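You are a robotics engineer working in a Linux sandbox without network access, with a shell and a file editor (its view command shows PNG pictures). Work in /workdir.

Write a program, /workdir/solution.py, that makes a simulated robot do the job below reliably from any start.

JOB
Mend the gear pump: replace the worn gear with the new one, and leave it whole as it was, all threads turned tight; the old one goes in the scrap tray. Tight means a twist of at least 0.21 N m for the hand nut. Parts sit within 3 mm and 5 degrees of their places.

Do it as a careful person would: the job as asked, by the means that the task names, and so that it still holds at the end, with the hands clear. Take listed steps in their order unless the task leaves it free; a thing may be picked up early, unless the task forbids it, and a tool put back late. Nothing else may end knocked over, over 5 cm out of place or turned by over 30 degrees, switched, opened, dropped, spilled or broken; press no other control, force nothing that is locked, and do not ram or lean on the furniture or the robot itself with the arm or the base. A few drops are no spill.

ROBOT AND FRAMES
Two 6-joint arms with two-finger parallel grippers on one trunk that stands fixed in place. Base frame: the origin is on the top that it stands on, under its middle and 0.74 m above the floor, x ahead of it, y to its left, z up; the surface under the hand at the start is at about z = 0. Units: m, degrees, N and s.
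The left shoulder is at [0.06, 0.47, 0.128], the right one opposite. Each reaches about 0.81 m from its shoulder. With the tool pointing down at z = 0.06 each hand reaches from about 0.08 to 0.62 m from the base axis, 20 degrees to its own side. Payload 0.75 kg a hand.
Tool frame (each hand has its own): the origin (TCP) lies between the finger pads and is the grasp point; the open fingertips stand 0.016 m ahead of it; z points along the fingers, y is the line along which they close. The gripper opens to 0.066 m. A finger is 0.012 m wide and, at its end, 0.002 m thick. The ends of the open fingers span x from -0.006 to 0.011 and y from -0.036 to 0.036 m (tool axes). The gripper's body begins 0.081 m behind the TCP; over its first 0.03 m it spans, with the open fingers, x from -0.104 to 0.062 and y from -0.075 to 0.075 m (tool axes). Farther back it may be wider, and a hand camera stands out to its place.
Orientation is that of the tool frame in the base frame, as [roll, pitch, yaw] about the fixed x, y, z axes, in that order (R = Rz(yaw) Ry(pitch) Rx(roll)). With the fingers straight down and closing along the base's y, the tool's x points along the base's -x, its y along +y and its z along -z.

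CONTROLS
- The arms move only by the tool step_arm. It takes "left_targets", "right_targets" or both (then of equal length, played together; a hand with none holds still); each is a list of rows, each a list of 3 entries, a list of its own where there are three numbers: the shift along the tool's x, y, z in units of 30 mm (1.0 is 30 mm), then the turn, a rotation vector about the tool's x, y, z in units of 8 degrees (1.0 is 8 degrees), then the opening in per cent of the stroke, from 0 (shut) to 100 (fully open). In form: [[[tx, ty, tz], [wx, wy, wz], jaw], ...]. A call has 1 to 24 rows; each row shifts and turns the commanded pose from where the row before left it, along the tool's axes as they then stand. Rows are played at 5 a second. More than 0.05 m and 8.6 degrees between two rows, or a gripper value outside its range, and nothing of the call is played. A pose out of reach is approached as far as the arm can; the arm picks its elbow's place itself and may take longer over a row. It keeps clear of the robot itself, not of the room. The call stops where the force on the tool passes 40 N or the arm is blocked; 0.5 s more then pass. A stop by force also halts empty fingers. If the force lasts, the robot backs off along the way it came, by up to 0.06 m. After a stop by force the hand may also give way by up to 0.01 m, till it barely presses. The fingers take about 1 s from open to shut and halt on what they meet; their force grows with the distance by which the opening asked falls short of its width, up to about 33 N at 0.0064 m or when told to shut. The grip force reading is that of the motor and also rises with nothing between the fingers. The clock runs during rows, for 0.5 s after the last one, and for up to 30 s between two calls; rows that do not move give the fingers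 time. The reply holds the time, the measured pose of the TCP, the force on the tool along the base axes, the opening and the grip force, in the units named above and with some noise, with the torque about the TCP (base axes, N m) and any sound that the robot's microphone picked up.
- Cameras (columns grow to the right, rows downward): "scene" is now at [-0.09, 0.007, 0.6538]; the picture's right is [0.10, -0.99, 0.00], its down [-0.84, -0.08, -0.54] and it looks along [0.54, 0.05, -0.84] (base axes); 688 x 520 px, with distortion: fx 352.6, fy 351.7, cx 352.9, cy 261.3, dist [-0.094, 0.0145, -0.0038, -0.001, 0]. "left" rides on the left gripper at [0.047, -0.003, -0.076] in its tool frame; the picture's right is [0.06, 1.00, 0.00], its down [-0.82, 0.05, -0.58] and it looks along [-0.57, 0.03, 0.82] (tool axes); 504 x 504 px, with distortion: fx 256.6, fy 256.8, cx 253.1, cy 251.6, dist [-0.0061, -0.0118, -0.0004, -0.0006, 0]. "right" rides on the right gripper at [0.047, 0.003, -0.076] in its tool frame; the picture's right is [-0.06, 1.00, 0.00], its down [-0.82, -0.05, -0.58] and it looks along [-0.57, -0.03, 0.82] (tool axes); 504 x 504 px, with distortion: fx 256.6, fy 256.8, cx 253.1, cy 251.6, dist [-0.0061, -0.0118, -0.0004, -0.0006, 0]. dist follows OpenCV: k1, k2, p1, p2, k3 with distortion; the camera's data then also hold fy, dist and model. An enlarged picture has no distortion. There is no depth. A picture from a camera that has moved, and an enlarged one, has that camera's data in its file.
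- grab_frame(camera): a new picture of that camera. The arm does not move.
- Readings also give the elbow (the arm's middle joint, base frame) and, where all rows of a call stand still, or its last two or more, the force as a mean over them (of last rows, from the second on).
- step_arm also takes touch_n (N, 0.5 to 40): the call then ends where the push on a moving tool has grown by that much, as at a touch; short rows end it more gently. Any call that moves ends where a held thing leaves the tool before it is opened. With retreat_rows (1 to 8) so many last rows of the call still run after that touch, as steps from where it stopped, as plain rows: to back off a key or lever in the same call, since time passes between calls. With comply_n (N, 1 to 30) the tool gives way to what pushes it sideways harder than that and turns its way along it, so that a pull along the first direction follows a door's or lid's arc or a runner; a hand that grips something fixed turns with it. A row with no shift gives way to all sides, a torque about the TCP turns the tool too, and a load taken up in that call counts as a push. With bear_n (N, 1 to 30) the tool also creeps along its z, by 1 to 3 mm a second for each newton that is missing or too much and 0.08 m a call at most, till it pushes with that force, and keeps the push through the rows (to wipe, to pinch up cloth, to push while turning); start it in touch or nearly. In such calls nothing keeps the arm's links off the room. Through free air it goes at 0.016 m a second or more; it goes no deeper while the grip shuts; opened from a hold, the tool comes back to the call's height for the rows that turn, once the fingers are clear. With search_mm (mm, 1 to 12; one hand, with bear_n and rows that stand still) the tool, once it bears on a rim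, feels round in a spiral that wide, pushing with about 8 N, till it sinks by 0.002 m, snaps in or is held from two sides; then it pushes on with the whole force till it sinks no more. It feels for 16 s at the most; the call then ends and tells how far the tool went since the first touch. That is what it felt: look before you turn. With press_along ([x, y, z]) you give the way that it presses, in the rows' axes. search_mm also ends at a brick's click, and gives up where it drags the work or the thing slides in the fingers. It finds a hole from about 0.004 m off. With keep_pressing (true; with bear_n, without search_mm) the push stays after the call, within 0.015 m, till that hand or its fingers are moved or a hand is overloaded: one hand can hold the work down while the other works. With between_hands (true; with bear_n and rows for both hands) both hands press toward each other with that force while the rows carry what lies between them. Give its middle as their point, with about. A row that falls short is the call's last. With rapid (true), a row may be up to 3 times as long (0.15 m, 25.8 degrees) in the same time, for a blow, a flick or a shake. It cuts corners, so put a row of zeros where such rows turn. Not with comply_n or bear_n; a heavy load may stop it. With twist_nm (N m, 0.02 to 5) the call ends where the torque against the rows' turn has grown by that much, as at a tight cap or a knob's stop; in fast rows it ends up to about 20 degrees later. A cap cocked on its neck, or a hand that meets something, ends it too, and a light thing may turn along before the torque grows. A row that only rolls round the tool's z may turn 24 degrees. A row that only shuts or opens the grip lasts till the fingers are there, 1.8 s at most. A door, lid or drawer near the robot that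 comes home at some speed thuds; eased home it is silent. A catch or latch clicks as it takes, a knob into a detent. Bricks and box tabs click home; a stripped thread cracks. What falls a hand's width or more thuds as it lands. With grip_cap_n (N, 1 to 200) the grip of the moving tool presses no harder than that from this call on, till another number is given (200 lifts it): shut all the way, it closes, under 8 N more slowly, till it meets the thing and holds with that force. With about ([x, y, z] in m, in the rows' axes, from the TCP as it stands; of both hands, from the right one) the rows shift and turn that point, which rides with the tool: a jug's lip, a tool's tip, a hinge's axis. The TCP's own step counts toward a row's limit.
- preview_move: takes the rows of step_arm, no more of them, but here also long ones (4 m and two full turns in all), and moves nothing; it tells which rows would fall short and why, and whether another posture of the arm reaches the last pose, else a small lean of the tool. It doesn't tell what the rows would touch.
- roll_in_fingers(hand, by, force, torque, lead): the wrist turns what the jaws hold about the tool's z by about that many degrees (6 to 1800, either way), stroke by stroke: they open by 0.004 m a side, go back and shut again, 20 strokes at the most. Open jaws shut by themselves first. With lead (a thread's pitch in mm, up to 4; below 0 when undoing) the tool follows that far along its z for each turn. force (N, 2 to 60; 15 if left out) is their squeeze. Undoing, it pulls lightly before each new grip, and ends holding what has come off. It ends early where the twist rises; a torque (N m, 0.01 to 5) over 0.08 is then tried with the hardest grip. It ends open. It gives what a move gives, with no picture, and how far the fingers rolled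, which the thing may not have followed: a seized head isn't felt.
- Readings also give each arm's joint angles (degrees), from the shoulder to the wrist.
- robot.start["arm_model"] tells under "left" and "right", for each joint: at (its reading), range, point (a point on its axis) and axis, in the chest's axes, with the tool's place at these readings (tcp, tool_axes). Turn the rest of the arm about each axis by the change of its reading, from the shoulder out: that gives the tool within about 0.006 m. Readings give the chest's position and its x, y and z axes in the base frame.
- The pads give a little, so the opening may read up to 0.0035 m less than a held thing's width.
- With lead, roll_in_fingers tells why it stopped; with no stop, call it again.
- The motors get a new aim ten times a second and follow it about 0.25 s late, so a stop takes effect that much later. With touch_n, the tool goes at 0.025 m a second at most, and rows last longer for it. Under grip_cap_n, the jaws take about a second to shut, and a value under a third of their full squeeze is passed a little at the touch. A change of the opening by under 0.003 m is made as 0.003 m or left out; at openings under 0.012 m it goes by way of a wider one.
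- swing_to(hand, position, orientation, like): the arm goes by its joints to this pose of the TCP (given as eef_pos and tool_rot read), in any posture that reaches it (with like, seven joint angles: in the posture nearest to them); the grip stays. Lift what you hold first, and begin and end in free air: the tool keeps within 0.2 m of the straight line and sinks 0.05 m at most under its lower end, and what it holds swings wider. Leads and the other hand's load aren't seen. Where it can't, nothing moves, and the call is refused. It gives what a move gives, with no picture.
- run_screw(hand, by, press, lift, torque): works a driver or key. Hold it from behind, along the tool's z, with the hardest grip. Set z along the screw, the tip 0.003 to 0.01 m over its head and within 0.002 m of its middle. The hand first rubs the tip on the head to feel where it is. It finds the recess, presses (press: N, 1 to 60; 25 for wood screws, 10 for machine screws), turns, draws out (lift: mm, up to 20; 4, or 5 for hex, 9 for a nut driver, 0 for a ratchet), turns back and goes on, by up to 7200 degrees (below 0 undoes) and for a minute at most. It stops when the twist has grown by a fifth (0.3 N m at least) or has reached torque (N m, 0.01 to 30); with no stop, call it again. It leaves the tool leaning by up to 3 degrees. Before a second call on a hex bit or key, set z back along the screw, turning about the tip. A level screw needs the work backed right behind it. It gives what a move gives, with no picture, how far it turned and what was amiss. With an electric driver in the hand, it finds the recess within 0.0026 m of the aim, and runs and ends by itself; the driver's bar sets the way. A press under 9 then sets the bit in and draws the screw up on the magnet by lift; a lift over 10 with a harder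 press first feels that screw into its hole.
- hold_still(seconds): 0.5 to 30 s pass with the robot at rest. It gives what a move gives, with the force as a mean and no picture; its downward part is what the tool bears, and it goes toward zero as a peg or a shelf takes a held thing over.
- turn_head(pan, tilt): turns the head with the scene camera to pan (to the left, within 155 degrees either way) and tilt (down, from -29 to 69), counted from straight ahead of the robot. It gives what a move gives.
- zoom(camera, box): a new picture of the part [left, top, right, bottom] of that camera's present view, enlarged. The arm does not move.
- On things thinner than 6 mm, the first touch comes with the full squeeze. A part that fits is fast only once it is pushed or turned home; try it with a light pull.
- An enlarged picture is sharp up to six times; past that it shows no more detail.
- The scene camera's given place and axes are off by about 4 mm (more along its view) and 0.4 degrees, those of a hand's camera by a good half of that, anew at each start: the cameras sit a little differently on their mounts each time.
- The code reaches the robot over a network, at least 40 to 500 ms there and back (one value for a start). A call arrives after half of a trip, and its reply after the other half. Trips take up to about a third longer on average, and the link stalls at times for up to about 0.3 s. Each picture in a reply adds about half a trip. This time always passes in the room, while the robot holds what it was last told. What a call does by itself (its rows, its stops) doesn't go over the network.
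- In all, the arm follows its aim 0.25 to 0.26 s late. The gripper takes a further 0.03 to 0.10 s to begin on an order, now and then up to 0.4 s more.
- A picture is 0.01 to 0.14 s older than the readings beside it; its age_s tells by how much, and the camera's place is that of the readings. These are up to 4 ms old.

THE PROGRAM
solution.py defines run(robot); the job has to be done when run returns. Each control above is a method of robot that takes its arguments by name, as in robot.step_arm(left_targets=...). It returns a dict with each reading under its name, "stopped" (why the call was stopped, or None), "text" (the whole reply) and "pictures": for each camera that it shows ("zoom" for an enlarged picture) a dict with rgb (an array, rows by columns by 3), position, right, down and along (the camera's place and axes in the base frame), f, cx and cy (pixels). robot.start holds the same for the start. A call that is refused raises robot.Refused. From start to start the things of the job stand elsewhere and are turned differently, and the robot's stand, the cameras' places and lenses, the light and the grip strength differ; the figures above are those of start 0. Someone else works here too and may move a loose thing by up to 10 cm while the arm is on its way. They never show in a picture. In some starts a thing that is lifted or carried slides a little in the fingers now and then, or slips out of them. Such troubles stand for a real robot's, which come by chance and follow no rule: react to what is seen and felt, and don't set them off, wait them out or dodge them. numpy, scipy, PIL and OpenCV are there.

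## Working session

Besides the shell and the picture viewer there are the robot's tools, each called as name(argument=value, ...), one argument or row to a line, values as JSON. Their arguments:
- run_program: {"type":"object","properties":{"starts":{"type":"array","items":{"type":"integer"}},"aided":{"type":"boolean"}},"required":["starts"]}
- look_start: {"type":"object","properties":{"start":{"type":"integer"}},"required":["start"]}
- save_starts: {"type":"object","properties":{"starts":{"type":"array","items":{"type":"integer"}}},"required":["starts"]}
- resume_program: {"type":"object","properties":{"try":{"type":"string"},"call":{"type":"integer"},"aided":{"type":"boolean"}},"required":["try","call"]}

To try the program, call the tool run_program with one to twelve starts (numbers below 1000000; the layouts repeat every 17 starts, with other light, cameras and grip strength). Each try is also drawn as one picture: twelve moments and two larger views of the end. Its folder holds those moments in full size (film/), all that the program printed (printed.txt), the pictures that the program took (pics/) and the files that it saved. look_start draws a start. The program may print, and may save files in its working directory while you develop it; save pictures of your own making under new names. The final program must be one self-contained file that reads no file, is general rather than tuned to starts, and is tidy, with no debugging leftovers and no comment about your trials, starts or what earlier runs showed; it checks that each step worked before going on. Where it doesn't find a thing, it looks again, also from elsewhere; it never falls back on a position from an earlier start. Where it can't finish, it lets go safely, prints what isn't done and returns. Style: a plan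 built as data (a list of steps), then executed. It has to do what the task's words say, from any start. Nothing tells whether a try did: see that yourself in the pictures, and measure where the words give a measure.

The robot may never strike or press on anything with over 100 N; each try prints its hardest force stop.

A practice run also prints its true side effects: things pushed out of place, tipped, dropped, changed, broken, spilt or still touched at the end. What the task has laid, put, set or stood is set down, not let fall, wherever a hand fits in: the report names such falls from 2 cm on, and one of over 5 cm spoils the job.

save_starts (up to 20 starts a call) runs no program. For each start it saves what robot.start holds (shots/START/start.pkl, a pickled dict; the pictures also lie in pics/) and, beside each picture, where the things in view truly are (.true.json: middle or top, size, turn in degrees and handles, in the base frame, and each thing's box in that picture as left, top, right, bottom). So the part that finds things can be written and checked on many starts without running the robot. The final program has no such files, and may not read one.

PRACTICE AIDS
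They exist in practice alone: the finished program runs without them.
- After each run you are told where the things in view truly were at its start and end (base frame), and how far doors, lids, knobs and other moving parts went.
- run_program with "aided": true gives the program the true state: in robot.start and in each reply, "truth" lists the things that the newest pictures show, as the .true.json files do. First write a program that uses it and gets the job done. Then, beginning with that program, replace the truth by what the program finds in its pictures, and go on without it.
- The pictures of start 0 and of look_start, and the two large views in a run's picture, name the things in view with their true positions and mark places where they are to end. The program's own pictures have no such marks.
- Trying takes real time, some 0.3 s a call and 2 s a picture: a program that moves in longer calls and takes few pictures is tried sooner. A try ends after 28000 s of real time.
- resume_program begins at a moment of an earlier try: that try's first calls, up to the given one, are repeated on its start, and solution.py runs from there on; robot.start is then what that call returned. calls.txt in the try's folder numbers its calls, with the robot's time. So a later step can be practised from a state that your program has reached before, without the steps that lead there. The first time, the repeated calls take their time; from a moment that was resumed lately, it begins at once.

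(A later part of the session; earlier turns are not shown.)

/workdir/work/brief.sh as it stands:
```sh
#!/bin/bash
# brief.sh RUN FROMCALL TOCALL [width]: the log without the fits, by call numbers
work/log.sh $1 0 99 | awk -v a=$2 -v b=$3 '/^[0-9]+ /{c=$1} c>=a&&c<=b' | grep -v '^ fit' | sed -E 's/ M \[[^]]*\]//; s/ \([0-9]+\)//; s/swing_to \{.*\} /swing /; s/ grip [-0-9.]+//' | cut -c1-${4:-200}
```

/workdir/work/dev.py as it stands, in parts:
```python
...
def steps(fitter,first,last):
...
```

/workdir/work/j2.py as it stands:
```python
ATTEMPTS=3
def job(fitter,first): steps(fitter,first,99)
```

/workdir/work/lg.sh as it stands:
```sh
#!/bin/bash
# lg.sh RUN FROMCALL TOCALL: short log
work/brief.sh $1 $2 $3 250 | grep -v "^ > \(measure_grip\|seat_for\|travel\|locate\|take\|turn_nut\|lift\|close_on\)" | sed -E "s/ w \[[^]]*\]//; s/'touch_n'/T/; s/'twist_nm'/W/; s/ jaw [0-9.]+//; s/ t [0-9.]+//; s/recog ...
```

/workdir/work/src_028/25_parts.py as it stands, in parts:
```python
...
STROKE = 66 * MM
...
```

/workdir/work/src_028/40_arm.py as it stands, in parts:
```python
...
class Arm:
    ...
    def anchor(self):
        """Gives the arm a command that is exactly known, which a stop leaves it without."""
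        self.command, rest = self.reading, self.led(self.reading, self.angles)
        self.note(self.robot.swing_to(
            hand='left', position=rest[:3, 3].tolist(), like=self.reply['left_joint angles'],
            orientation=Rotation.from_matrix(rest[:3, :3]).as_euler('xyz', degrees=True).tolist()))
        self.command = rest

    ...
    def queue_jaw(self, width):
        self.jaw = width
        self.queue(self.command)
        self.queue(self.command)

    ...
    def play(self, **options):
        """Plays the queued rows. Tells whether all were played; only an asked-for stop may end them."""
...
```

resume_program(
  try="028_start45",
  call=227,
  aided=true,
)

```text
start 45: the program ran to its end; ended at 409 s after 37 calls; force stops 0; side effects: none; picture: runs/029_start45/film.png
truly, at the start (base frame, m): new gear middle [0.352, 0.363, 0.025], turned -134.0 degrees; wear plate middle [0.26, 0.272, 0.052], turned -90.0 degrees; bearing plate middle [0.26, 0.272, 0.061], turned -90.0 degrees; pump cover middle [0.26, 0.272, 0.077], turned -90.0 degrees; hand nut middle [0.26, 0.318, 0.084], turned -90.0 degrees; hand nut middle [0.26, 0.226, 0.084], turned -90.0 degrees; scrap tray top [0.235, 0.084, 0.004], turned -59.0 degrees; stirrer gland middle [0.262, -0.669, 0.077], turned -90.0 degrees; stem thermometer middle [0.2, -0.669, 0.049], turned -90.0 degrees; leaflet middle [0.539, -0.308, 0.133], turned -90.0 degrees; leaflet middle [0.529, 0.142, 0.133], turned -86.0 degrees
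truly, at the end (base frame, m): drive gear middle [0.26, 0.288, 0.04], turned -90.0 degrees; new gear middle [0.352, 0.363, 0.025], turned -134.0 degrees; wear plate middle [0.037, 0.181, 0.004], turned -60.0 degrees; bearing plate middle [0.348, 0.166, 0.005], turned -91.0 degrees; pump cover middle [0.148, 0.223, 0.011], turned -90.0 degrees; hand nut middle [0.243, 0.377, 0.009], turned 170.0 degrees; hand nut middle [0.073, 0.267, 0.009], turned 130.0 degrees; worn gear middle [0.26, 0.257, 0.04], turned -71.0 degrees; scrap tray top [0.235, 0.084, 0.004], turned -59.0 degrees; scrap tray middle [0.235, 0.084, 0.018], turned -59.0 degrees; centring ring middle [0.226, -0.052, 0.007], turned -90.0 degrees; stirrer gland middle [0.262, -0.669, 0.077], turned -90.0 degrees; stem thermometer middle [0.2, -0.669, 0.049], turned -90.0 degrees; centring ring middle [0.298, -0.052, 0.007], turned -90.0 degrees; hose nozzle middle [0.24, -0.122, 0.024], turned -90.0 degrees; leaflet middle [0.539, -0.308, 0.133], turned -90.0 degrees
resuming at step 5 t 359.9 359.9
  drop wear plate c240 (array([-1.,  0., 52.]), 0)
ckpts 6@264 real 58
```

```bash
cd /workdir && cat > work/j9.py <<'EOF'
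ATTEMPTS=4
def job(fitter,first):
    a=fitter.arm; a.anchor(); a.queue_jaw(STROKE); a.play()
    steps(fitter,first,first+1)
EOF
./mk j9
```

```text
1917 solution.py
```

resume_program(
  try="028_start45",
  call=240,
  aided=true,
)

```text
start 45: the program ran to its end; ended at 420 s after 30 calls; force stops 0; side effects: none; picture: runs/030_start45/film.png
truly, at the start (base frame, m): new gear middle [0.352, 0.363, 0.025], turned -134.0 degrees; wear plate middle [0.26, 0.272, 0.052], turned -90.0 degrees; bearing plate middle [0.26, 0.272, 0.061], turned -90.0 degrees; pump cover middle [0.26, 0.272, 0.077], turned -90.0 degrees; hand nut middle [0.26, 0.318, 0.084], turned -90.0 degrees; hand nut middle [0.26, 0.226, 0.084], turned -90.0 degrees; scrap tray top [0.235, 0.084, 0.004], turned -59.0 degrees; stirrer gland middle [0.262, -0.669, 0.077], turned -90.0 degrees; stem thermometer middle [0.2, -0.669, 0.049], turned -90.0 degrees; leaflet middle [0.539, -0.308, 0.133], turned -90.0 degrees; leaflet middle [0.529, 0.142, 0.133], turned -86.0 degrees
truly, at the end (base frame, m): drive gear middle [0.26, 0.287, 0.04], turned -90.0 degrees; new gear middle [0.352, 0.363, 0.025], turned -134.0 degrees; wear plate middle [0.048, 0.17, 0.004], turned -61.0 degrees; bearing plate middle [0.348, 0.166, 0.005], turned -91.0 degrees; pump cover middle [0.148, 0.223, 0.011], turned -90.0 degrees; hand nut middle [0.243, 0.377, 0.009], turned 170.0 degrees; hand nut middle [0.073, 0.267, 0.009], turned 130.0 degrees; worn gear middle [0.26, 0.256, 0.04], turned -72.0 degrees; scrap tray top [0.235, 0.084, 0.004], turned -59.0 degrees; scrap tray middle [0.235, 0.084, 0.018], turned -59.0 degrees; centring ring middle [0.226, -0.052, 0.007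], turned -90.0 degrees; stirrer gland middle [0.262, -0.669, 0.077], turned -90.0 degrees; stem thermometer middle [0.2, -0.669, 0.049], turned -90.0 degrees; centring ring middle [0.298, -0.052, 0.007], turned -90.0 degrees; hose nozzle middle [0.24, -0.122, 0.024], turned -90.0 degrees; leaflet middle [0.539, -0.308, 0.133], turned -90.0 degrees
resuming at step 5 t 359.9 380.3
ckpts 6@257 real 48
```

```bash
cd /workdir && work/lg.sh 030_45 227 260 | cut -c1-170 | head -50
```

```text
228 swing F [-0.1 -0.4 -
229 rows 2 d [0. 0. 0.] F [0.2 -0.7 -1.4] open 65.9 q5 -46.0 tip [-2.64 -1.71 115.52] yaw -0.2 tilt [0.92 1.]
===== 5 lift off the wear plate
230 rows 5 d [-3.52 -2.68 19.01] F [5.1 -3.5 5.6] open 65.9 q5 -45.9 tip [-4.05 -3.24 100.21] yaw -0.1 tilt [-0.61 -0.48]
 rec wear plate False sup 0.30 tilt 2 [0.29 -1.58 59.08]
 TRUE wear plate [-1. 5. 88.] yaw -174.0 tilt 13 [0.07, 0.106]
 rec wear plate False sup 0.36 tilt 2 [-0.69 0.85 74.12]
 TRUE wear plate [-1. 5. 88.] yaw -174.0 tilt 13 [0.07, 0.106]
 > search
 > inspect
235 rows 5 d [-22.16 17.76 0.17] F [2.2 -0.9 6.4] open 65.9 q5 -44.4 tip [-27.75 -18.25 103.42] yaw 0.2 tilt [-0.88 -0.9]
 > outlines [-52.27 -5.91 47.9]
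 > identify first fit 5
 rec wear plate True sup 1.00 tilt 13 [-1.45 4.69 88.87]
 TRUE wear plate [-1. 5. 88.] yaw -174.0 tilt 13 [0.07, 0.106]
 > reach_round
237 rows 3 d [25.21 -23.29 -7.69] F [9.9 -9.3 0.6] open 65.9 q5 -37.8 tip [-3.57 4.12 101.54] yaw 6.8 tilt [0.23 0.02]
 rec wear plate False sup 0.26 tilt 2 [-0.83 -0.12 89.04]
 TRUE wear plate [-1. 5. 88.] yaw -174.0 tilt 13 [0.07, 0.106]
 rec wear plate False sup 0.46 tilt 0 [-0.83 0.84 74.27]
 TRUE wear plate [-1. 5. 88.] yaw -174.0 tilt 13 [0.07, 0.106]
 rec wear plate True sup 1.00 tilt 13 [-1.3 4.68 88.19]
 TRUE wear plate [-1. 5. 88.] yaw -174.0 tilt 13 [0.07, 0.106]
242 {T: 25} rows 5 d [-3.39 -0.59 23.53] F [-0.1 -1.9 6.9] open 65.9 q5 -38.3 tip [-4.32 4.41 85.83] yaw 6.5 tilt [0.07 0.26]
243 rows 3 d [-1.45 1.81 -6.62] F [2.8 -4.2 0.7] open 47.7 q5 -38.5 tip [-4.15 4.51 85.54] yaw 6.4 tilt [0.06 0.34]
244 rows 6 d [7.21 -3.74 -8.02] F [8.6 -9.1 0.6] open 47.7 q5 -53.1 tip [-4.22 3.26 97.] yaw 7.2 tilt [-12.64 2.44]
245 rows 4 d [-3.47 4.77 -17.25] F [-0.2 -1.8 -10.6] open 47.7 q5 -53.1 tip [-3.46 2.93 108.78] yaw 6.5 tilt [-12.53 2.5]
 rec wear plate True sup 1.00 tilt 1 [0.01 3.03 110.78]
 TRUE wear plate [1. 2. 111.] yaw -175.0 tilt 1 [0.106, 0.115]
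 > free_spot
 > lay_down
248 rows 20 d [142.41 -189.88 88.05] F [0.6 -1.6 6.1] open 47.7 q5 37.1 tip [-105.03 203.9 38.5] yaw 31.3 tilt [-14.32 -2.5]
 rec wear plate True sup 1.00 tilt 1 [-101.82 205.27 39.47]
 TRUE wear plate [-106. 211. 40.] yaw -150.0 tilt 2 [0.034, 0.046]
250 rows 5 d [10. 0.13 21.26] F [0.3 -2.7 7.4] open 47.7 q5 38.2 tip [-100.95 203.62 14.62] yaw 31.1 tilt [-12.98 -2.65]
251 {T: 8} rows 12 d [7.18 -1.82 23.85] F [-2.1 -5.3 1.] open 47.7 q5 38.6 tip [-100.77 204.29 4.4] yaw 30.6 tilt [-12.91 -2.78]
 STOP row 8 (left hand): the force on the tool changed by as much as was asked
252 swing F [1.2 3. -
 > let_go
253 rows 3 d [0.48 0.33 0.24] F [-0.4 -1. -2.4] open 65.9 q5 39.2 tip [-101.15 205.79 4.91] yaw 30.5 tilt [-13.01 -2.9]
254 rows 4 d [-15.74 -0.92 -42.1] F [0.2 0.1 -10.7] open 65.9 q5 37.6 tip [-101.23 205.36 41.59] yaw 30.6 tilt [-13.21 -2.87]
255 rows 18 d [-20.63 4.29 1.11] F [-0.8 -2.8 7.1] open 65.9 q5 -150.1 tip [-97.69 208.04 55.04] yaw -151.0 tilt [-1.16 0.13]
 rec wear plate True sup 1.00 tilt 0 [-98.41 207.2 3.71]
 TRUE wear plate [-102. 212. 4.] yaw -151.0 tilt 0 [0.0, 0.008]
step 5 lift off the wear plate ok call 256 real 47
LEADS [-0.15 -1.63 -0.9 -0.17 -0.38 -0.14 0.2 0.05 0.23 0.11 0.33 0.21]
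257 hold_still {'seconds': 0.5} F [-0.3 -1.1 6.] open 65.9 q5 -150.1 tip [-96.98 207.57 53.25] yaw -151.0 tilt [-1.03 0.06]
PRINT ckpts 6@257 real 48
```

```bash
cd /workdir && echo 'def job(fitter,first): steps(fitter,first,99)' > work/j2.py && ./mk j2 && df -h /workdir | tail -1
```

```text
1914 solution.py
/dev/vda        252G  2.6G   79G   4% /
```

run_program(
  starts=[49,50,51,52,53,54,55,56,57,58,59,60],
  aided=true,
)

```text
start 49: the program ran to its end; ended at 795 s after 560 calls; force stops 0; side effects: none; picture: runs/031_start49/film.png
truly, at the start (base frame, m): new gear middle [0.221, 0.405, 0.025], turned 63.0 degrees; wear plate middle [0.26, 0.272, 0.052], turned -90.0 degrees; bearing plate middle [0.26, 0.272, 0.061], turned -90.0 degrees; pump cover middle [0.26, 0.272, 0.077], turned -90.0 degrees; hand nut middle [0.26, 0.318, 0.084], turned -90.0 degrees; hand nut middle [0.26, 0.226, 0.084], turned -90.0 degrees; scrap tray top [0.329, 0.097, 0.004], turned -96.0 degrees; leaflet middle [0.519, 0.186, 0.133], turned -87.0 degrees; stirrer gland middle [0.262, -0.669, 0.077], turned -90.0 degrees; stem thermometer middle [0.2, -0.669, 0.049], turned -90.0 degrees; leaflet middle [0.539, -0.308, 0.133], turned -90.0 degrees; scrap tray middle [0.329, 0.097, 0.018], turned -96.0 degrees
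truly, at the end (base frame, m): new gear middle [0.26, 0.257, 0.04], turned 71.0 degrees; wear plate middle [0.261, 0.272, 0.052], turned -90.0 degrees; bearing plate middle [0.26, 0.272, 0.061], turned -90.0 degrees; pump cover middle [0.26, 0.271, 0.076], turned -90.0 degrees; hand nut middle [0.26, 0.318, 0.083], turned 176.0 degrees; hand nut middle [0.26, 0.226, 0.083], turned -14.0 degrees; worn gear middle [0.33, 0.099, 0.029], turned -87.0 degrees; scrap tray top [0.329, 0.097, 0.004], turned -96.0 degrees; scrap tray middle [0.329, 0.097, 0.018], turned -96.0 degrees; leaflet middle [0.519, 0.186, 0.133], turned -87.0 degrees; centring ring middle [0.37, -0.052, 0.007], turned -90.0 degrees; centring ring middle [0.298, -0.052, 0.007], turned -90.0 degrees; centring ring middle [0.226, -0.052, 0.007], turned -90.0 degrees; vent plug middle [0.315, -0.118, 0.024], turned -90.0 degrees; vacuum sensor middle [0.39, -0.122, 0.026], turned -90.0 degrees; stirrer gland middle [0.262, -0.669, 0.077], turned -90.0 degrees
put in the new gear: a part does not go in
ckpts 1@12 2@56 3@103 4@126 5@147 6@168 7@175 8@199 9@314 10@342 11@370 12@396 13@469 14@534 15@552 16@557 17@560 real 1020

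start 50: the program ran to its end; ended at 872 s after 462 calls; force stops 0; side effects: none; picture: runs/031_start50/film.png
truly, at the start (base frame, m): new gear middle [0.113, 0.351, 0.025], turned -113.0 degrees; wear plate middle [0.26, 0.272, 0.052], turned -90.0 degrees; bearing plate middle [0.26, 0.272, 0.061], turned -90.0 degrees; pump cover middle [0.26, 0.272, 0.077], turned -90.0 degrees; hand nut middle [0.26, 0.318, 0.084], turned -90.0 degrees; hand nut middle [0.26, 0.226, 0.084], turned -90.0 degrees; scrap tray top [0.303, 0.109, 0.004], turned 173.0 degrees; stirrer gland middle [0.262, -0.669, 0.077], turned -90.0 degrees; stem thermometer middle [0.2, -0.669, 0.049], turned -90.0 degrees; leaflet middle [0.552, 0.323, 0.133], turned -71.0 degrees; leaflet middle [0.539, -0.308, 0.133], turned -90.0 degrees; scrap tray middle [0.303, 0.109, 0.018], turned 173.0 degrees
truly, at the end (base frame, m): wear plate middle [0.26, 0.271, 0.052], turned -90.0 degrees; bearing plate middle [0.26, 0.272, 0.061], turned -90.0 degrees; pump cover middle [0.26, 0.272, 0.077], turned -90.0 degrees; hand nut middle [0.26, 0.318, 0.084], turned -166.0 degrees; hand nut middle [0.26, 0.226, 0.084], turned -6.0 degrees; worn gear middle [0.303, 0.112, 0.029], turned -87.0 degrees; scrap tray top [0.303, 0.109, 0.004], turned 173.0 degrees; scrap tray middle [0.303, 0.109, 0.018], turned 173.0 degrees; centring ring middle [0.298, -0.052, 0.007], turned -90.0 degrees; centring ring middle [0.37, -0.052, 0.007], turned -90.0 degrees; centring ring middle [0.226, -0.052, 0.007], turned -90.0 degrees; vent plug middle [0.315, -0.118, 0.024], turned -90.0 degrees; stirrer gland middle [0.262, -0.669, 0.077], turned -90.0 degrees; vacuum sensor middle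 [0.39, -0.122, 0.026], turned -90.0 degrees; hose nozzle middle [0.24, -0.122, 0.024], turned -90.0 degrees; stem thermometer middle [0.2, -0.669, 0.049], turned -90.0 degrees
put back the wear plate: stopped in row 11 (left hand): the held thing left the tool; the commanded pose is now the measured one
ckpts 1@12 2@50 3@88 4@110 5@131 6@152 7@159 8@183 9@209 10@254 11@280 12@304 13@370 14@431 15@454 16@459 17@462 real 1029

start 51: the program ran to its end; ended at 754 s after 449 calls; force stops 0; side effects: none; picture: runs/031_start51/film.png
truly, at the start (base frame, m): new gear middle [0.191, 0.278, 0.025], turned -36.0 degrees; wear plate middle [0.26, 0.272, 0.052], turned -90.0 degrees; bearing plate middle [0.26, 0.272, 0.061], turned -90.0 degrees; pump cover middle [0.26, 0.272, 0.077], turned -90.0 degrees; hand nut middle [0.26, 0.318, 0.084], turned -90.0 degrees; hand nut middle [0.26, 0.226, 0.084], turned -90.0 degrees; scrap tray top [0.206, 0.076, 0.004], turned -100.0 degrees; stirrer gland middle [0.262, -0.669, 0.077], turned -90.0 degrees; stem thermometer middle [0.2, -0.669, 0.049], turned -90.0 degrees; leaflet middle [0.539, -0.308, 0.133], turned -90.0 degrees; leaflet middle [0.556, 0.26, 0.133], turned -84.0 degrees
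truly, at the end (base frame, m): new gear middle [0.26, 0.256, 0.04], turned 72.0 degrees; wear plate middle [0.26, 0.272, 0.052], turned -90.0 degrees; bearing plate middle [0.261, 0.272, 0.061], turned -90.0 degrees; pump cover middle [0.26, 0.271, 0.077], turned -90.0 degrees; hand nut middle [0.26, 0.318, 0.084], turned -171.0 degrees; hand nut middle [0.26, 0.226, 0.084], turned -62.0 degrees; worn gear middle [0.207, 0.078, 0.029], turned -87.0 degrees; scrap tray top [0.206, 0.076, 0.004], turned -100.0 degrees; scrap tray middle [0.206, 0.076, 0.018], turned -100.0 degrees; centring ring middle [0.226, -0.052, 0.007], turned -90.0 degrees; centring ring middle [0.298, -0.052, 0.007], turned -90.0 degrees; hose nozzle middle [0.24, -0.122, 0.024], turned -90.0 degrees; vent plug middle [0.315, -0.118, 0.024], turned -90.0 degrees; centring ring middle [0.37, -0.052, 0.007], turned -90.0 degrees; stirrer gland middle [0.262, -0.669, 0.077], turned -90.0 degrees; stem thermometer middle [0.2, -0.669, 0.049], turned -90.0 degrees
ckpts 1@12 2@48 3@87 4@109 5@130 6@151 7@158 8@182 9@208 10@233 11@264 12@291 13@359 14@419 15@441 16@446 17@449 real 939

start 52: the program ran to its end; ended at 950 s after 498 calls; force stops 0; side effects: none; picture: runs/031_start52/film.png
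truly, at the start (base frame, m): new gear middle [0.371, 0.276, 0.025], turned -87.0 degrees; wear plate middle [0.26, 0.272, 0.052], turned -90.0 degrees; bearing plate middle [0.26, 0.272, 0.061], turned -90.0 degrees; pump cover middle [0.26, 0.272, 0.077], turned -90.0 degrees; hand nut middle [0.26, 0.318, 0.084], turned -90.0 degrees; hand nut middle [0.26, 0.226, 0.084], turned -90.0 degrees; scrap tray top [0.163, 0.066, 0.004], turned -101.0 degrees; stirrer gland middle [0.262, -0.669, 0.077], turned -90.0 degrees; stem thermometer middle [0.2, -0.669, 0.049], turned -90.0 degrees; thermometer pocket middle [0.138, -0.669, 0.05], turned -90.0 degrees; leaflet middle [0.539, -0.308, 0.133], turned -90.0 degrees; leaflet middle [0.548, 0.195, 0.133], turned -102.0 degrees; paddle stirrer middle [0.475, -0.765, 0.09], turned -90.0 degrees; scrap tray middle [0.163, 0.066, 0.018], turned -101.0 degrees
truly, at the end (base frame, m): new gear middle [0.26, 0.257, 0.04], turned -72.0 degrees; wear plate middle [0.259, 0.272, 0.052], turned -90.0 degrees; bearing plate middle [0.26, 0.273, 0.061], turned -90.0 degrees; pump cover middle [0.259, 0.272, 0.076], turned -90.0 degrees; hand nut middle [0.26, 0.318, 0.083], turned -174.0 degrees; hand nut middle [0.26, 0.226, 0.083], turned 28.0 degrees; worn gear middle [0.162, 0.069, 0.029], turned -71.0 degrees; scrap tray top [0.163, 0.066, 0.004], turned -101.0 degrees; scrap tray middle [0.163, 0.066, 0.018], turned -101.0 degrees; centring ring middle [0.226, -0.052, 0.007], turned -90.0 degrees; centring ring middle [0.298, -0.052, 0.007], turned -90.0 degrees; hose nozzle middle [0.24, -0.122, 0.024], turned -90.0 degrees; stirrer gland middle [0.262, -0.669, 0.077], turned -90.0 degrees; vent plug middle [0.315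, -0.118, 0.024], turned -90.0 degrees; stem thermometer middle [0.2, -0.669, 0.049], turned -90.0 degrees; centring ring middle [0.37, -0.052, 0.007], turned -90.0 degrees
lift off the wear plate: stopped in row 13 (left hand): the held thing left the tool; the commanded pose is now the measured one
put back the bearing plate: stopped in row 5 (left hand): the held thing left the tool; the commanded pose is now the measured one
ckpts 1@12 2@52 3@96 4@121 5@143 6@165 7@173 8@198 9@228 10@258 11@302 12@330 13@395 14@463 15@490 16@495 17@498 real 1160

start 53: the program ran to its end; ended at 782 s after 452 calls; force stops 0; side effects: none; picture: runs/031_start53/film.png
truly, at the start (base frame, m): new gear middle [0.375, 0.333, 0.025], turned 86.0 degrees; wear plate middle [0.26, 0.222, 0.052], turned -90.0 degrees; bearing plate middle [0.26, 0.222, 0.061], turned -90.0 degrees; pump cover middle [0.26, 0.222, 0.077], turned -90.0 degrees; hand nut middle [0.26, 0.268, 0.084], turned -90.0 degrees; hand nut middle [0.26, 0.176, 0.084], turned -90.0 degrees; scrap tray top [0.232, 0.017, 0.004], turned -76.0 degrees; leaflet middle [0.539, -0.358, 0.133], turned -90.0 degrees; stirrer gland middle [0.262, -0.719, 0.077], turned -90.0 degrees; stem thermometer middle [0.2, -0.719, 0.049], turned -90.0 degrees; leaflet middle [0.566, 0.221, 0.133], turned -97.0 degrees; vent plug middle [0.315, -0.168, 0.024], turned -90.0 degrees; hose nozzle middle [0.24, -0.172, 0.024], turned -90.0 degrees; vacuum sensor middle [0.39, -0.172, 0.026], turned -90.0 degrees
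truly, at the end (base frame, m): new gear middle [0.26, 0.206, 0.04], turned 72.0 degrees; wear plate middle [0.261, 0.221, 0.052], turned -90.0 degrees; bearing plate middle [0.261, 0.221, 0.061], turned -90.0 degrees; pump cover middle [0.26, 0.221, 0.077], turned -90.0 degrees; hand nut middle [0.26, 0.268, 0.084], turned -168.0 degrees; hand nut middle [0.26, 0.176, 0.084], turned 37.0 degrees; worn gear middle [0.233, 0.02, 0.029], turned -87.0 degrees; scrap tray top [0.232, 0.017, 0.004], turned -76.0 degrees; scrap tray middle [0.232, 0.017, 0.018], turned -76.0 degrees; centring ring middle [0.226, -0.102, 0.007], turned -90.0 degrees; centring ring middle [0.298, -0.102, 0.007], turned -90.0 degrees; hose nozzle middle [0.24, -0.172, 0.024], turned -90.0 degrees; centring ring middle [0.37, -0.102, 0.007], turned -90.0 degrees; vent plug middle [0.315, -0.168, 0.024], turned -90.0 degrees; vacuum sensor middle [0.39, -0.172, 0.026], turned -90.0 degrees; stirrer gland middle [0.262, -0.719, 0.077], turned -90.0 degrees
ckpts 1@12 2@51 3@89 4@110 5@131 6@152 7@159 8@184 9@211 10@243 11@271 12@299 13@364 14@427 15@444 16@449 17@452 real 1013

start 54: the program ran to its end; ended at 709 s after 472 calls; force stops 0; side effects: none; picture: runs/031_start54/film.png
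truly, at the start (base frame, m): new gear middle [0.355, 0.317, 0.025], turned 89.0 degrees; wear plate middle [0.26, 0.272, 0.052], turned -90.0 degrees; bearing plate middle [0.26, 0.272, 0.061], turned -90.0 degrees; pump cover middle [0.26, 0.272, 0.077], turned -90.0 degrees; hand nut middle [0.26, 0.318, 0.084], turned -90.0 degrees; hand nut middle [0.26, 0.226, 0.084], turned -90.0 degrees; scrap tray top [0.357, 0.085, 0.004], turned -101.0 degrees; stirrer gland middle [0.262, -0.669, 0.077], turned -90.0 degrees; stem thermometer middle [0.2, -0.669, 0.049], turned -90.0 degrees; leaflet middle [0.556, 0.274, 0.133], turned -93.0 degrees; leaflet middle [0.539, -0.308, 0.133], turned -90.0 degrees; scrap tray middle [0.357, 0.085, 0.018], turned -101.0 degrees
truly, at the end (base frame, m): new gear middle [0.26, 0.256, 0.04], turned 72.0 degrees; wear plate middle [0.26, 0.271, 0.052], turned -90.0 degrees; bearing plate middle [0.26, 0.272, 0.061], turned -90.0 degrees; pump cover middle [0.26, 0.272, 0.077], turned -90.0 degrees; hand nut middle [0.26, 0.318, 0.084], turned -171.0 degrees; hand nut middle [0.26, 0.226, 0.084], turned 22.0 degrees; worn gear middle [0.356, 0.085, 0.029], turned -87.0 degrees; scrap tray top [0.357, 0.085, 0.004], turned -101.0 degrees; scrap tray middle [0.357, 0.085, 0.018], turned -101.0 degrees; centring ring middle [0.37, -0.052, 0.007], turned -90.0 degrees; centring ring middle [0.298, -0.052, 0.007], turned -90.0 degrees; vacuum sensor middle [0.39, -0.122, 0.026], turned -90.0 degrees; vent plug middle [0.315, -0.118, 0.024], turned -90.0 degrees; centring ring middle [0.226, -0.052, 0.007], turned -90.0 degrees; leaflet middle [0.556, 0.274, 0.133], turned -93.0 degrees; stirrer gland middle [0.262, -0.669,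 0.077], turned -90.0 degrees
ckpts 1@12 2@51 3@92 4@113 5@134 6@156 7@163 8@189 9@219 10@249 11@280 12@313 13@378 14@443 15@464 16@469 17@472 real 898

start 55: the program ran to its end; ended at 768 s after 495 calls; force stops 0; side effects: none; picture: runs/031_start55/film.png
truly, at the start (base frame, m): new gear middle [0.326, 0.478, 0.025], turned 168.0 degrees; wear plate middle [0.26, 0.322, 0.052], turned -90.0 degrees; bearing plate middle [0.26, 0.322, 0.061], turned -90.0 degrees; pump cover middle [0.26, 0.322, 0.077], turned -90.0 degrees; hand nut middle [0.26, 0.368, 0.084], turned -90.0 degrees; hand nut middle [0.26, 0.276, 0.084], turned -90.0 degrees; scrap tray top [0.222, 0.119, 0.004], turned -58.0 degrees; stirrer gland middle [0.262, -0.619, 0.077], turned -90.0 degrees; stem thermometer middle [0.2, -0.619, 0.049], turned -90.0 degrees; leaflet middle [0.564, 0.203, 0.133], turned -85.0 degrees; leaflet middle [0.539, -0.258, 0.133], turned -90.0 degrees; scrap tray middle [0.222, 0.119, 0.018], turned -58.0 degrees; head plate middle [0.152, -0.745, 0.022], turned 90.0 degrees
truly, at the end (base frame, m): new gear middle [0.26, 0.307, 0.04], turned -144.0 degrees; wear plate middle [0.261, 0.322, 0.052], turned -90.0 degrees; bearing plate middle [0.26, 0.322, 0.061], turned -90.0 degrees; pump cover middle [0.26, 0.322, 0.077], turned -90.0 degrees; hand nut middle [0.26, 0.368, 0.084], turned -174.0 degrees; hand nut middle [0.26, 0.276, 0.084], turned -1.0 degrees; worn gear middle [0.221, 0.12, 0.029], turned -87.0 degrees; scrap tray top [0.222, 0.119, 0.004], turned -58.0 degrees; scrap tray middle [0.222, 0.119, 0.018], turned -58.0 degrees; centring ring middle [0.226, -0.002, 0.007], turned -90.0 degrees; centring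 ring middle [0.298, -0.002, 0.007], turned -90.0 degrees; stirrer gland middle [0.262, -0.619, 0.077], turned -90.0 degrees; hose nozzle middle [0.24, -0.072, 0.024], turned -90.0 degrees; stem thermometer middle [0.2, -0.619, 0.049], turned -90.0 degrees; vent plug middle [0.315, -0.068, 0.024], turned -90.0 degrees; centring ring middle [0.37, -0.002, 0.007], turned -90.0 degrees
put back the bearing plate: a part is no longer where it was
screw on the left nut: the fingers did not close on the nut
ckpts 1@12 2@53 3@97 4@119 5@140 6@161 7@168 8@192 9@217 10@242 11@280 12@306 13@408 14@470 15@487 16@492 17@495 real 1007

start 56: the program ran to its end; ended at 716 s after 477 calls; force stops 0; side effects: none; picture: runs/031_start56/film.png
truly, at the start (base frame, m): new gear middle [0.323, 0.23, 0.025], turned 57.0 degrees; wear plate middle [0.26, 0.272, 0.052], turned -90.0 degrees; bearing plate middle [0.26, 0.272, 0.061], turned -90.0 degrees; pump cover middle [0.26, 0.272, 0.077], turned -90.0 degrees; hand nut middle [0.26, 0.318, 0.084], turned -90.0 degrees; hand nut middle [0.26, 0.226, 0.084], turned -90.0 degrees; scrap tray top [0.239, 0.055, 0.004], turned -83.0 degrees; stirrer gland middle [0.262, -0.669, 0.077], turned -90.0 degrees; stem thermometer middle [0.2, -0.669, 0.049], turned -90.0 degrees; leaflet middle [0.536, 0.34, 0.133], turned -91.0 degrees; leaflet middle [0.539, -0.308, 0.133], turned -90.0 degrees
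truly, at the end (base frame, m): new gear middle [0.26, 0.256, 0.04], turned 35.0 degrees; wear plate middle [0.261, 0.271, 0.052], turned -90.0 degrees; bearing plate middle [0.26, 0.272, 0.061], turned -90.0 degrees; pump cover middle [0.261, 0.272, 0.077], turned -90.0 degrees; hand nut middle [0.26, 0.318, 0.084], turned -172.0 degrees; hand nut middle [0.26, 0.226, 0.084], turned 23.0 degrees; worn gear middle [0.239, 0.056, 0.029], turned -88.0 degrees; scrap tray top [0.239, 0.055, 0.004], turned -83.0 degrees; scrap tray middle [0.239, 0.055, 0.018], turned -83.0 degrees; centring ring middle [0.226, -0.052, 0.007], turned -90.0 degrees; centring ring middle [0.298, -0.052, 0.007], turned -90.0 degrees; hose nozzle middle [0.24, -0.122, 0.024], turned -90.0 degrees; vent plug middle [0.315, -0.118, 0.024], turned -90.0 degrees; centring ring middle [0.37, -0.052, 0.007], turned -90.0 degrees; stirrer gland middle [0.262, -0.669, 0.077], turned -90.0 degrees; vacuum sensor middle [0.39, -0.122, 0.026], turned -90.0 degrees
ckpts 1@12 2@53 3@97 4@119 5@140 6@164 7@171 8@198 9@230 10@256 11@283 12@313 13@384 14@450 15@469 16@474 17@477 real 903

start 57: the program ran to its end; ended at 784 s after 464 calls; force stops 0; side effects: none; picture: runs/031_start57/film.png
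truly, at the start (base frame, m): new gear middle [0.346, 0.195, 0.025], turned -98.0 degrees; wear plate middle [0.26, 0.272, 0.052], turned -90.0 degrees; bearing plate middle [0.26, 0.272, 0.061], turned -90.0 degrees; pump cover middle [0.26, 0.272, 0.077], turned -90.0 degrees; hand nut middle [0.26, 0.318, 0.084], turned -90.0 degrees; hand nut middle [0.26, 0.226, 0.084], turned -90.0 degrees; scrap tray top [0.217, 0.099, 0.004], turned -107.0 degrees; leaflet middle [0.496, 0.29, 0.133], turned -91.0 degrees; stirrer gland middle [0.262, -0.669, 0.077], turned -90.0 degrees; stem thermometer middle [0.2, -0.669, 0.049], turned -90.0 degrees; leaflet middle [0.539, -0.308, 0.133], turned -90.0 degrees; scrap tray middle [0.217, 0.099, 0.018], turned -107.0 degrees
truly, at the end (base frame, m): new gear middle [0.26, 0.257, 0.04], turned 0.0 degrees; wear plate middle [0.26, 0.272, 0.052], turned -90.0 degrees; bearing plate middle [0.26, 0.272, 0.061], turned -90.0 degrees; pump cover middle [0.261, 0.272, 0.077], turned -90.0 degrees; hand nut middle [0.26, 0.318, 0.084], turned -180.0 degrees; hand nut middle [0.26, 0.226, 0.084], turned 4.0 degrees; worn gear middle [0.216, 0.101, 0.029], turned -87.0 degrees; scrap tray top [0.217, 0.099, 0.004], turned -107.0 degrees; scrap tray middle [0.217, 0.099, 0.018], turned -107.0 degrees; centring ring middle [0.226, -0.052, 0.007], turned -90.0 degrees; centring ring middle [0.298, -0.052, 0.007], turned -90.0 degrees; hose nozzle middle [0.24, -0.122, 0.024], turned -90.0 degrees; centring ring middle [0.37, -0.052, 0.007], turned -90.0 degrees; vent plug middle [0.315, -0.118, 0.024], turned -90.0 degrees; stirrer gland middle [0.262, -0.669, 0.077], turned -90.0 degrees; stem thermometer middle [0.2, -0.669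, 0.049], turned -90.0 degrees
ckpts 1@12 2@50 3@93 4@114 5@135 6@157 7@164 8@190 9@217 10@243 11@274 12@302 13@365 14@432 15@456 16@461 17@464 real 963

start 58: the program ran to its end; ended at 818 s after 478 calls; force stops 0; side effects: none; picture: runs/031_start58/film.png
truly, at the start (base frame, m): new gear middle [0.187, 0.378, 0.025], turned -165.0 degrees; wear plate middle [0.26, 0.272, 0.052], turned -90.0 degrees; bearing plate middle [0.26, 0.272, 0.061], turned -90.0 degrees; pump cover middle [0.26, 0.272, 0.077], turned -90.0 degrees; hand nut middle [0.26, 0.318, 0.084], turned -90.0 degrees; hand nut middle [0.26, 0.226, 0.084], turned -90.0 degrees; scrap tray top [0.155, 0.102, 0.004], turned -121.0 degrees; stirrer gland middle [0.262, -0.669, 0.077], turned -90.0 degrees; stem thermometer middle [0.2, -0.669, 0.049], turned -90.0 degrees; leaflet middle [0.539, -0.308, 0.133], turned -90.0 degrees; leaflet middle [0.578, 0.197, 0.133], turned -78.0 degrees; scrap tray middle [0.155, 0.102, 0.018], turned -121.0 degrees; paddle stirrer middle [0.475, -0.765, 0.09], turned -90.0 degrees
truly, at the end (base frame, m): new gear middle [0.26, 0.257, 0.04], turned 179.0 degrees; wear plate middle [0.26, 0.272, 0.052], turned -90.0 degrees; bearing plate middle [0.259, 0.273, 0.061], turned -90.0 degrees; pump cover middle [0.26, 0.273, 0.077], turned -90.0 degrees; hand nut middle [0.26, 0.318, 0.084], turned 174.0 degrees; hand nut middle [0.26, 0.226, 0.084], turned 14.0 degrees; worn gear middle [0.155, 0.105, 0.029], turned -73.0 degrees; scrap tray top [0.155, 0.102, 0.004], turned -121.0 degrees; scrap tray middle [0.155, 0.102, 0.018], turned -121.0 degrees; centring ring middle [0.226, -0.052, 0.007], turned -90.0 degrees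; centring ring middle [0.298, -0.052, 0.007], turned -90.0 degrees; stirrer gland middle [0.262, -0.669, 0.077], turned -90.0 degrees; hose nozzle middle [0.24, -0.122, 0.024], turned -90.0 degrees; stem thermometer middle [0.2, -0.669, 0.049], turned -90.0 degrees; vent plug middle [0.315, -0.118, 0.024], turned -90.0 degrees; centring ring middle [0.37, -0.052, 0.007], turned -90.0 degrees
ckpts 1@12 2@54 3@98 4@120 5@143 6@164 7@171 8@198 9@225 10@252 11@280 12@308 13@381 14@452 15@470 16@475 17@478 real 987

start 59: the program ran to its end; ended at 727 s after 475 calls; force stops 0; side effects: none; picture: runs/031_start59/film.png
truly, at the start (base frame, m): new gear middle [0.369, 0.367, 0.025], turned -126.0 degrees; wear plate middle [0.26, 0.272, 0.052], turned -90.0 degrees; bearing plate middle [0.26, 0.272, 0.061], turned -90.0 degrees; pump cover middle [0.26, 0.272, 0.077], turned -90.0 degrees; hand nut middle [0.26, 0.318, 0.084], turned -90.0 degrees; hand nut middle [0.26, 0.226, 0.084], turned -90.0 degrees; scrap tray top [0.174, 0.094, 0.004], turned -63.0 degrees; stirrer gland middle [0.262, -0.669, 0.077], turned -90.0 degrees; stem thermometer middle [0.2, -0.669, 0.049], turned -90.0 degrees; leaflet middle [0.539, -0.308, 0.133], turned -90.0 degrees; leaflet middle [0.574, 0.209, 0.133], turned -99.0 degrees; paddle stirrer middle [0.475, -0.765, 0.09], turned -90.0 degrees
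truly, at the end (base frame, m): new gear middle [0.26, 0.256, 0.04], turned -108.0 degrees; wear plate middle [0.261, 0.272, 0.052], turned -90.0 degrees; bearing plate middle [0.26, 0.271, 0.061], turned -90.0 degrees; pump cover middle [0.26, 0.271, 0.076], turned -90.0 degrees; hand nut middle [0.26, 0.318, 0.083], turned 170.0 degrees; hand nut middle [0.26, 0.226, 0.083], turned 12.0 degrees; worn gear middle [0.174, 0.095, 0.029], turned -87.0 degrees; scrap tray top [0.174, 0.094, 0.004], turned -63.0 degrees; scrap tray middle [0.174, 0.094, 0.018], turned -63.0 degrees; centring ring middle [0.226, -0.052, 0.007], turned -90.0 degrees; centring ring middle [0.298, -0.052, 0.007], turned -90.0 degrees; hose nozzle middle [0.24, -0.122, 0.024], turned -90.0 degrees; stirrer gland middle [0.262, -0.669, 0.077], turned -90.0 degrees; stem thermometer middle [0.2, -0.669, 0.049], turned -90.0 degrees; vent plug middle [0.315, -0.118, 0.024], turned -90.0 degrees; centring ring middle [0.37, -0.052, 0.007], turned -90.0 degrees
put back the wear plate: a part is no longer where it was
ckpts 1@12 2@53 3@99 4@120 5@141 6@162 7@169 8@194 9@225 10@261 11@288 12@314 13@381 14@448 15@467 16@472 17@475 real 940

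start 60: the program ran to its end; ended at 825 s after 459 calls; force stops 0; side effects: none; picture: runs/031_start60/film.png
truly, at the start (base frame, m): new gear middle [0.303, 0.414, 0.025], turned 166.0 degrees; wear plate middle [0.26, 0.272, 0.052], turned -90.0 degrees; bearing plate middle [0.26, 0.272, 0.061], turned -90.0 degrees; pump cover middle [0.26, 0.272, 0.077], turned -90.0 degrees; hand nut middle [0.26, 0.318, 0.084], turned -90.0 degrees; hand nut middle [0.26, 0.226, 0.084], turned -90.0 degrees; scrap tray top [0.214, 0.071, 0.004], turned -124.0 degrees; leaflet middle [0.524, 0.283, 0.133], turned -89.0 degrees; stirrer gland middle [0.262, -0.669, 0.077], turned -90.0 degrees; stem thermometer middle [0.2, -0.669, 0.049], turned -90.0 degrees; leaflet middle [0.539, -0.308, 0.133], turned -90.0 degrees; scrap tray middle [0.214, 0.071, 0.018], turned -124.0 degrees
truly, at the end (base frame, m): new gear middle [0.26, 0.257, 0.04], turned -144.0 degrees; wear plate middle [0.26, 0.272, 0.052], turned -90.0 degrees; bearing plate middle [0.26, 0.272, 0.061], turned -90.0 degrees; pump cover middle [0.26, 0.272, 0.077], turned -90.0 degrees; hand nut middle [0.26, 0.318, 0.084], turned -169.0 degrees; hand nut middle [0.26, 0.226, 0.084], turned 43.0 degrees; worn gear middle [0.214, 0.072, 0.029], turned -87.0 degrees; scrap tray top [0.214, 0.071, 0.004], turned -124.0 degrees; scrap tray middle [0.214, 0.071, 0.018], turned -124.0 degrees; centring ring middle [0.226, -0.052, 0.007], turned -90.0 degrees; centring ring middle [0.298, -0.052, 0.007], turned -90.0 degrees; hose nozzle middle [0.24, -0.122, 0.024], turned -90.0 degrees; vent plug middle [0.315, -0.118, 0.024], turned -90.0 degrees; centring ring middle [0.37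, -0.052, 0.007], turned -90.0 degrees; stirrer gland middle [0.262, -0.669, 0.077], turned -90.0 degrees; stem thermometer middle [0.2, -0.669, 0.049], turned -90.0 degrees
ckpts 1@12 2@48 3@88 4@111 5@133 6@155 7@162 8@186 9@211 10@240 11@269 12@296 13@362 14@431 15@451 16@456 17@459 real 998
```

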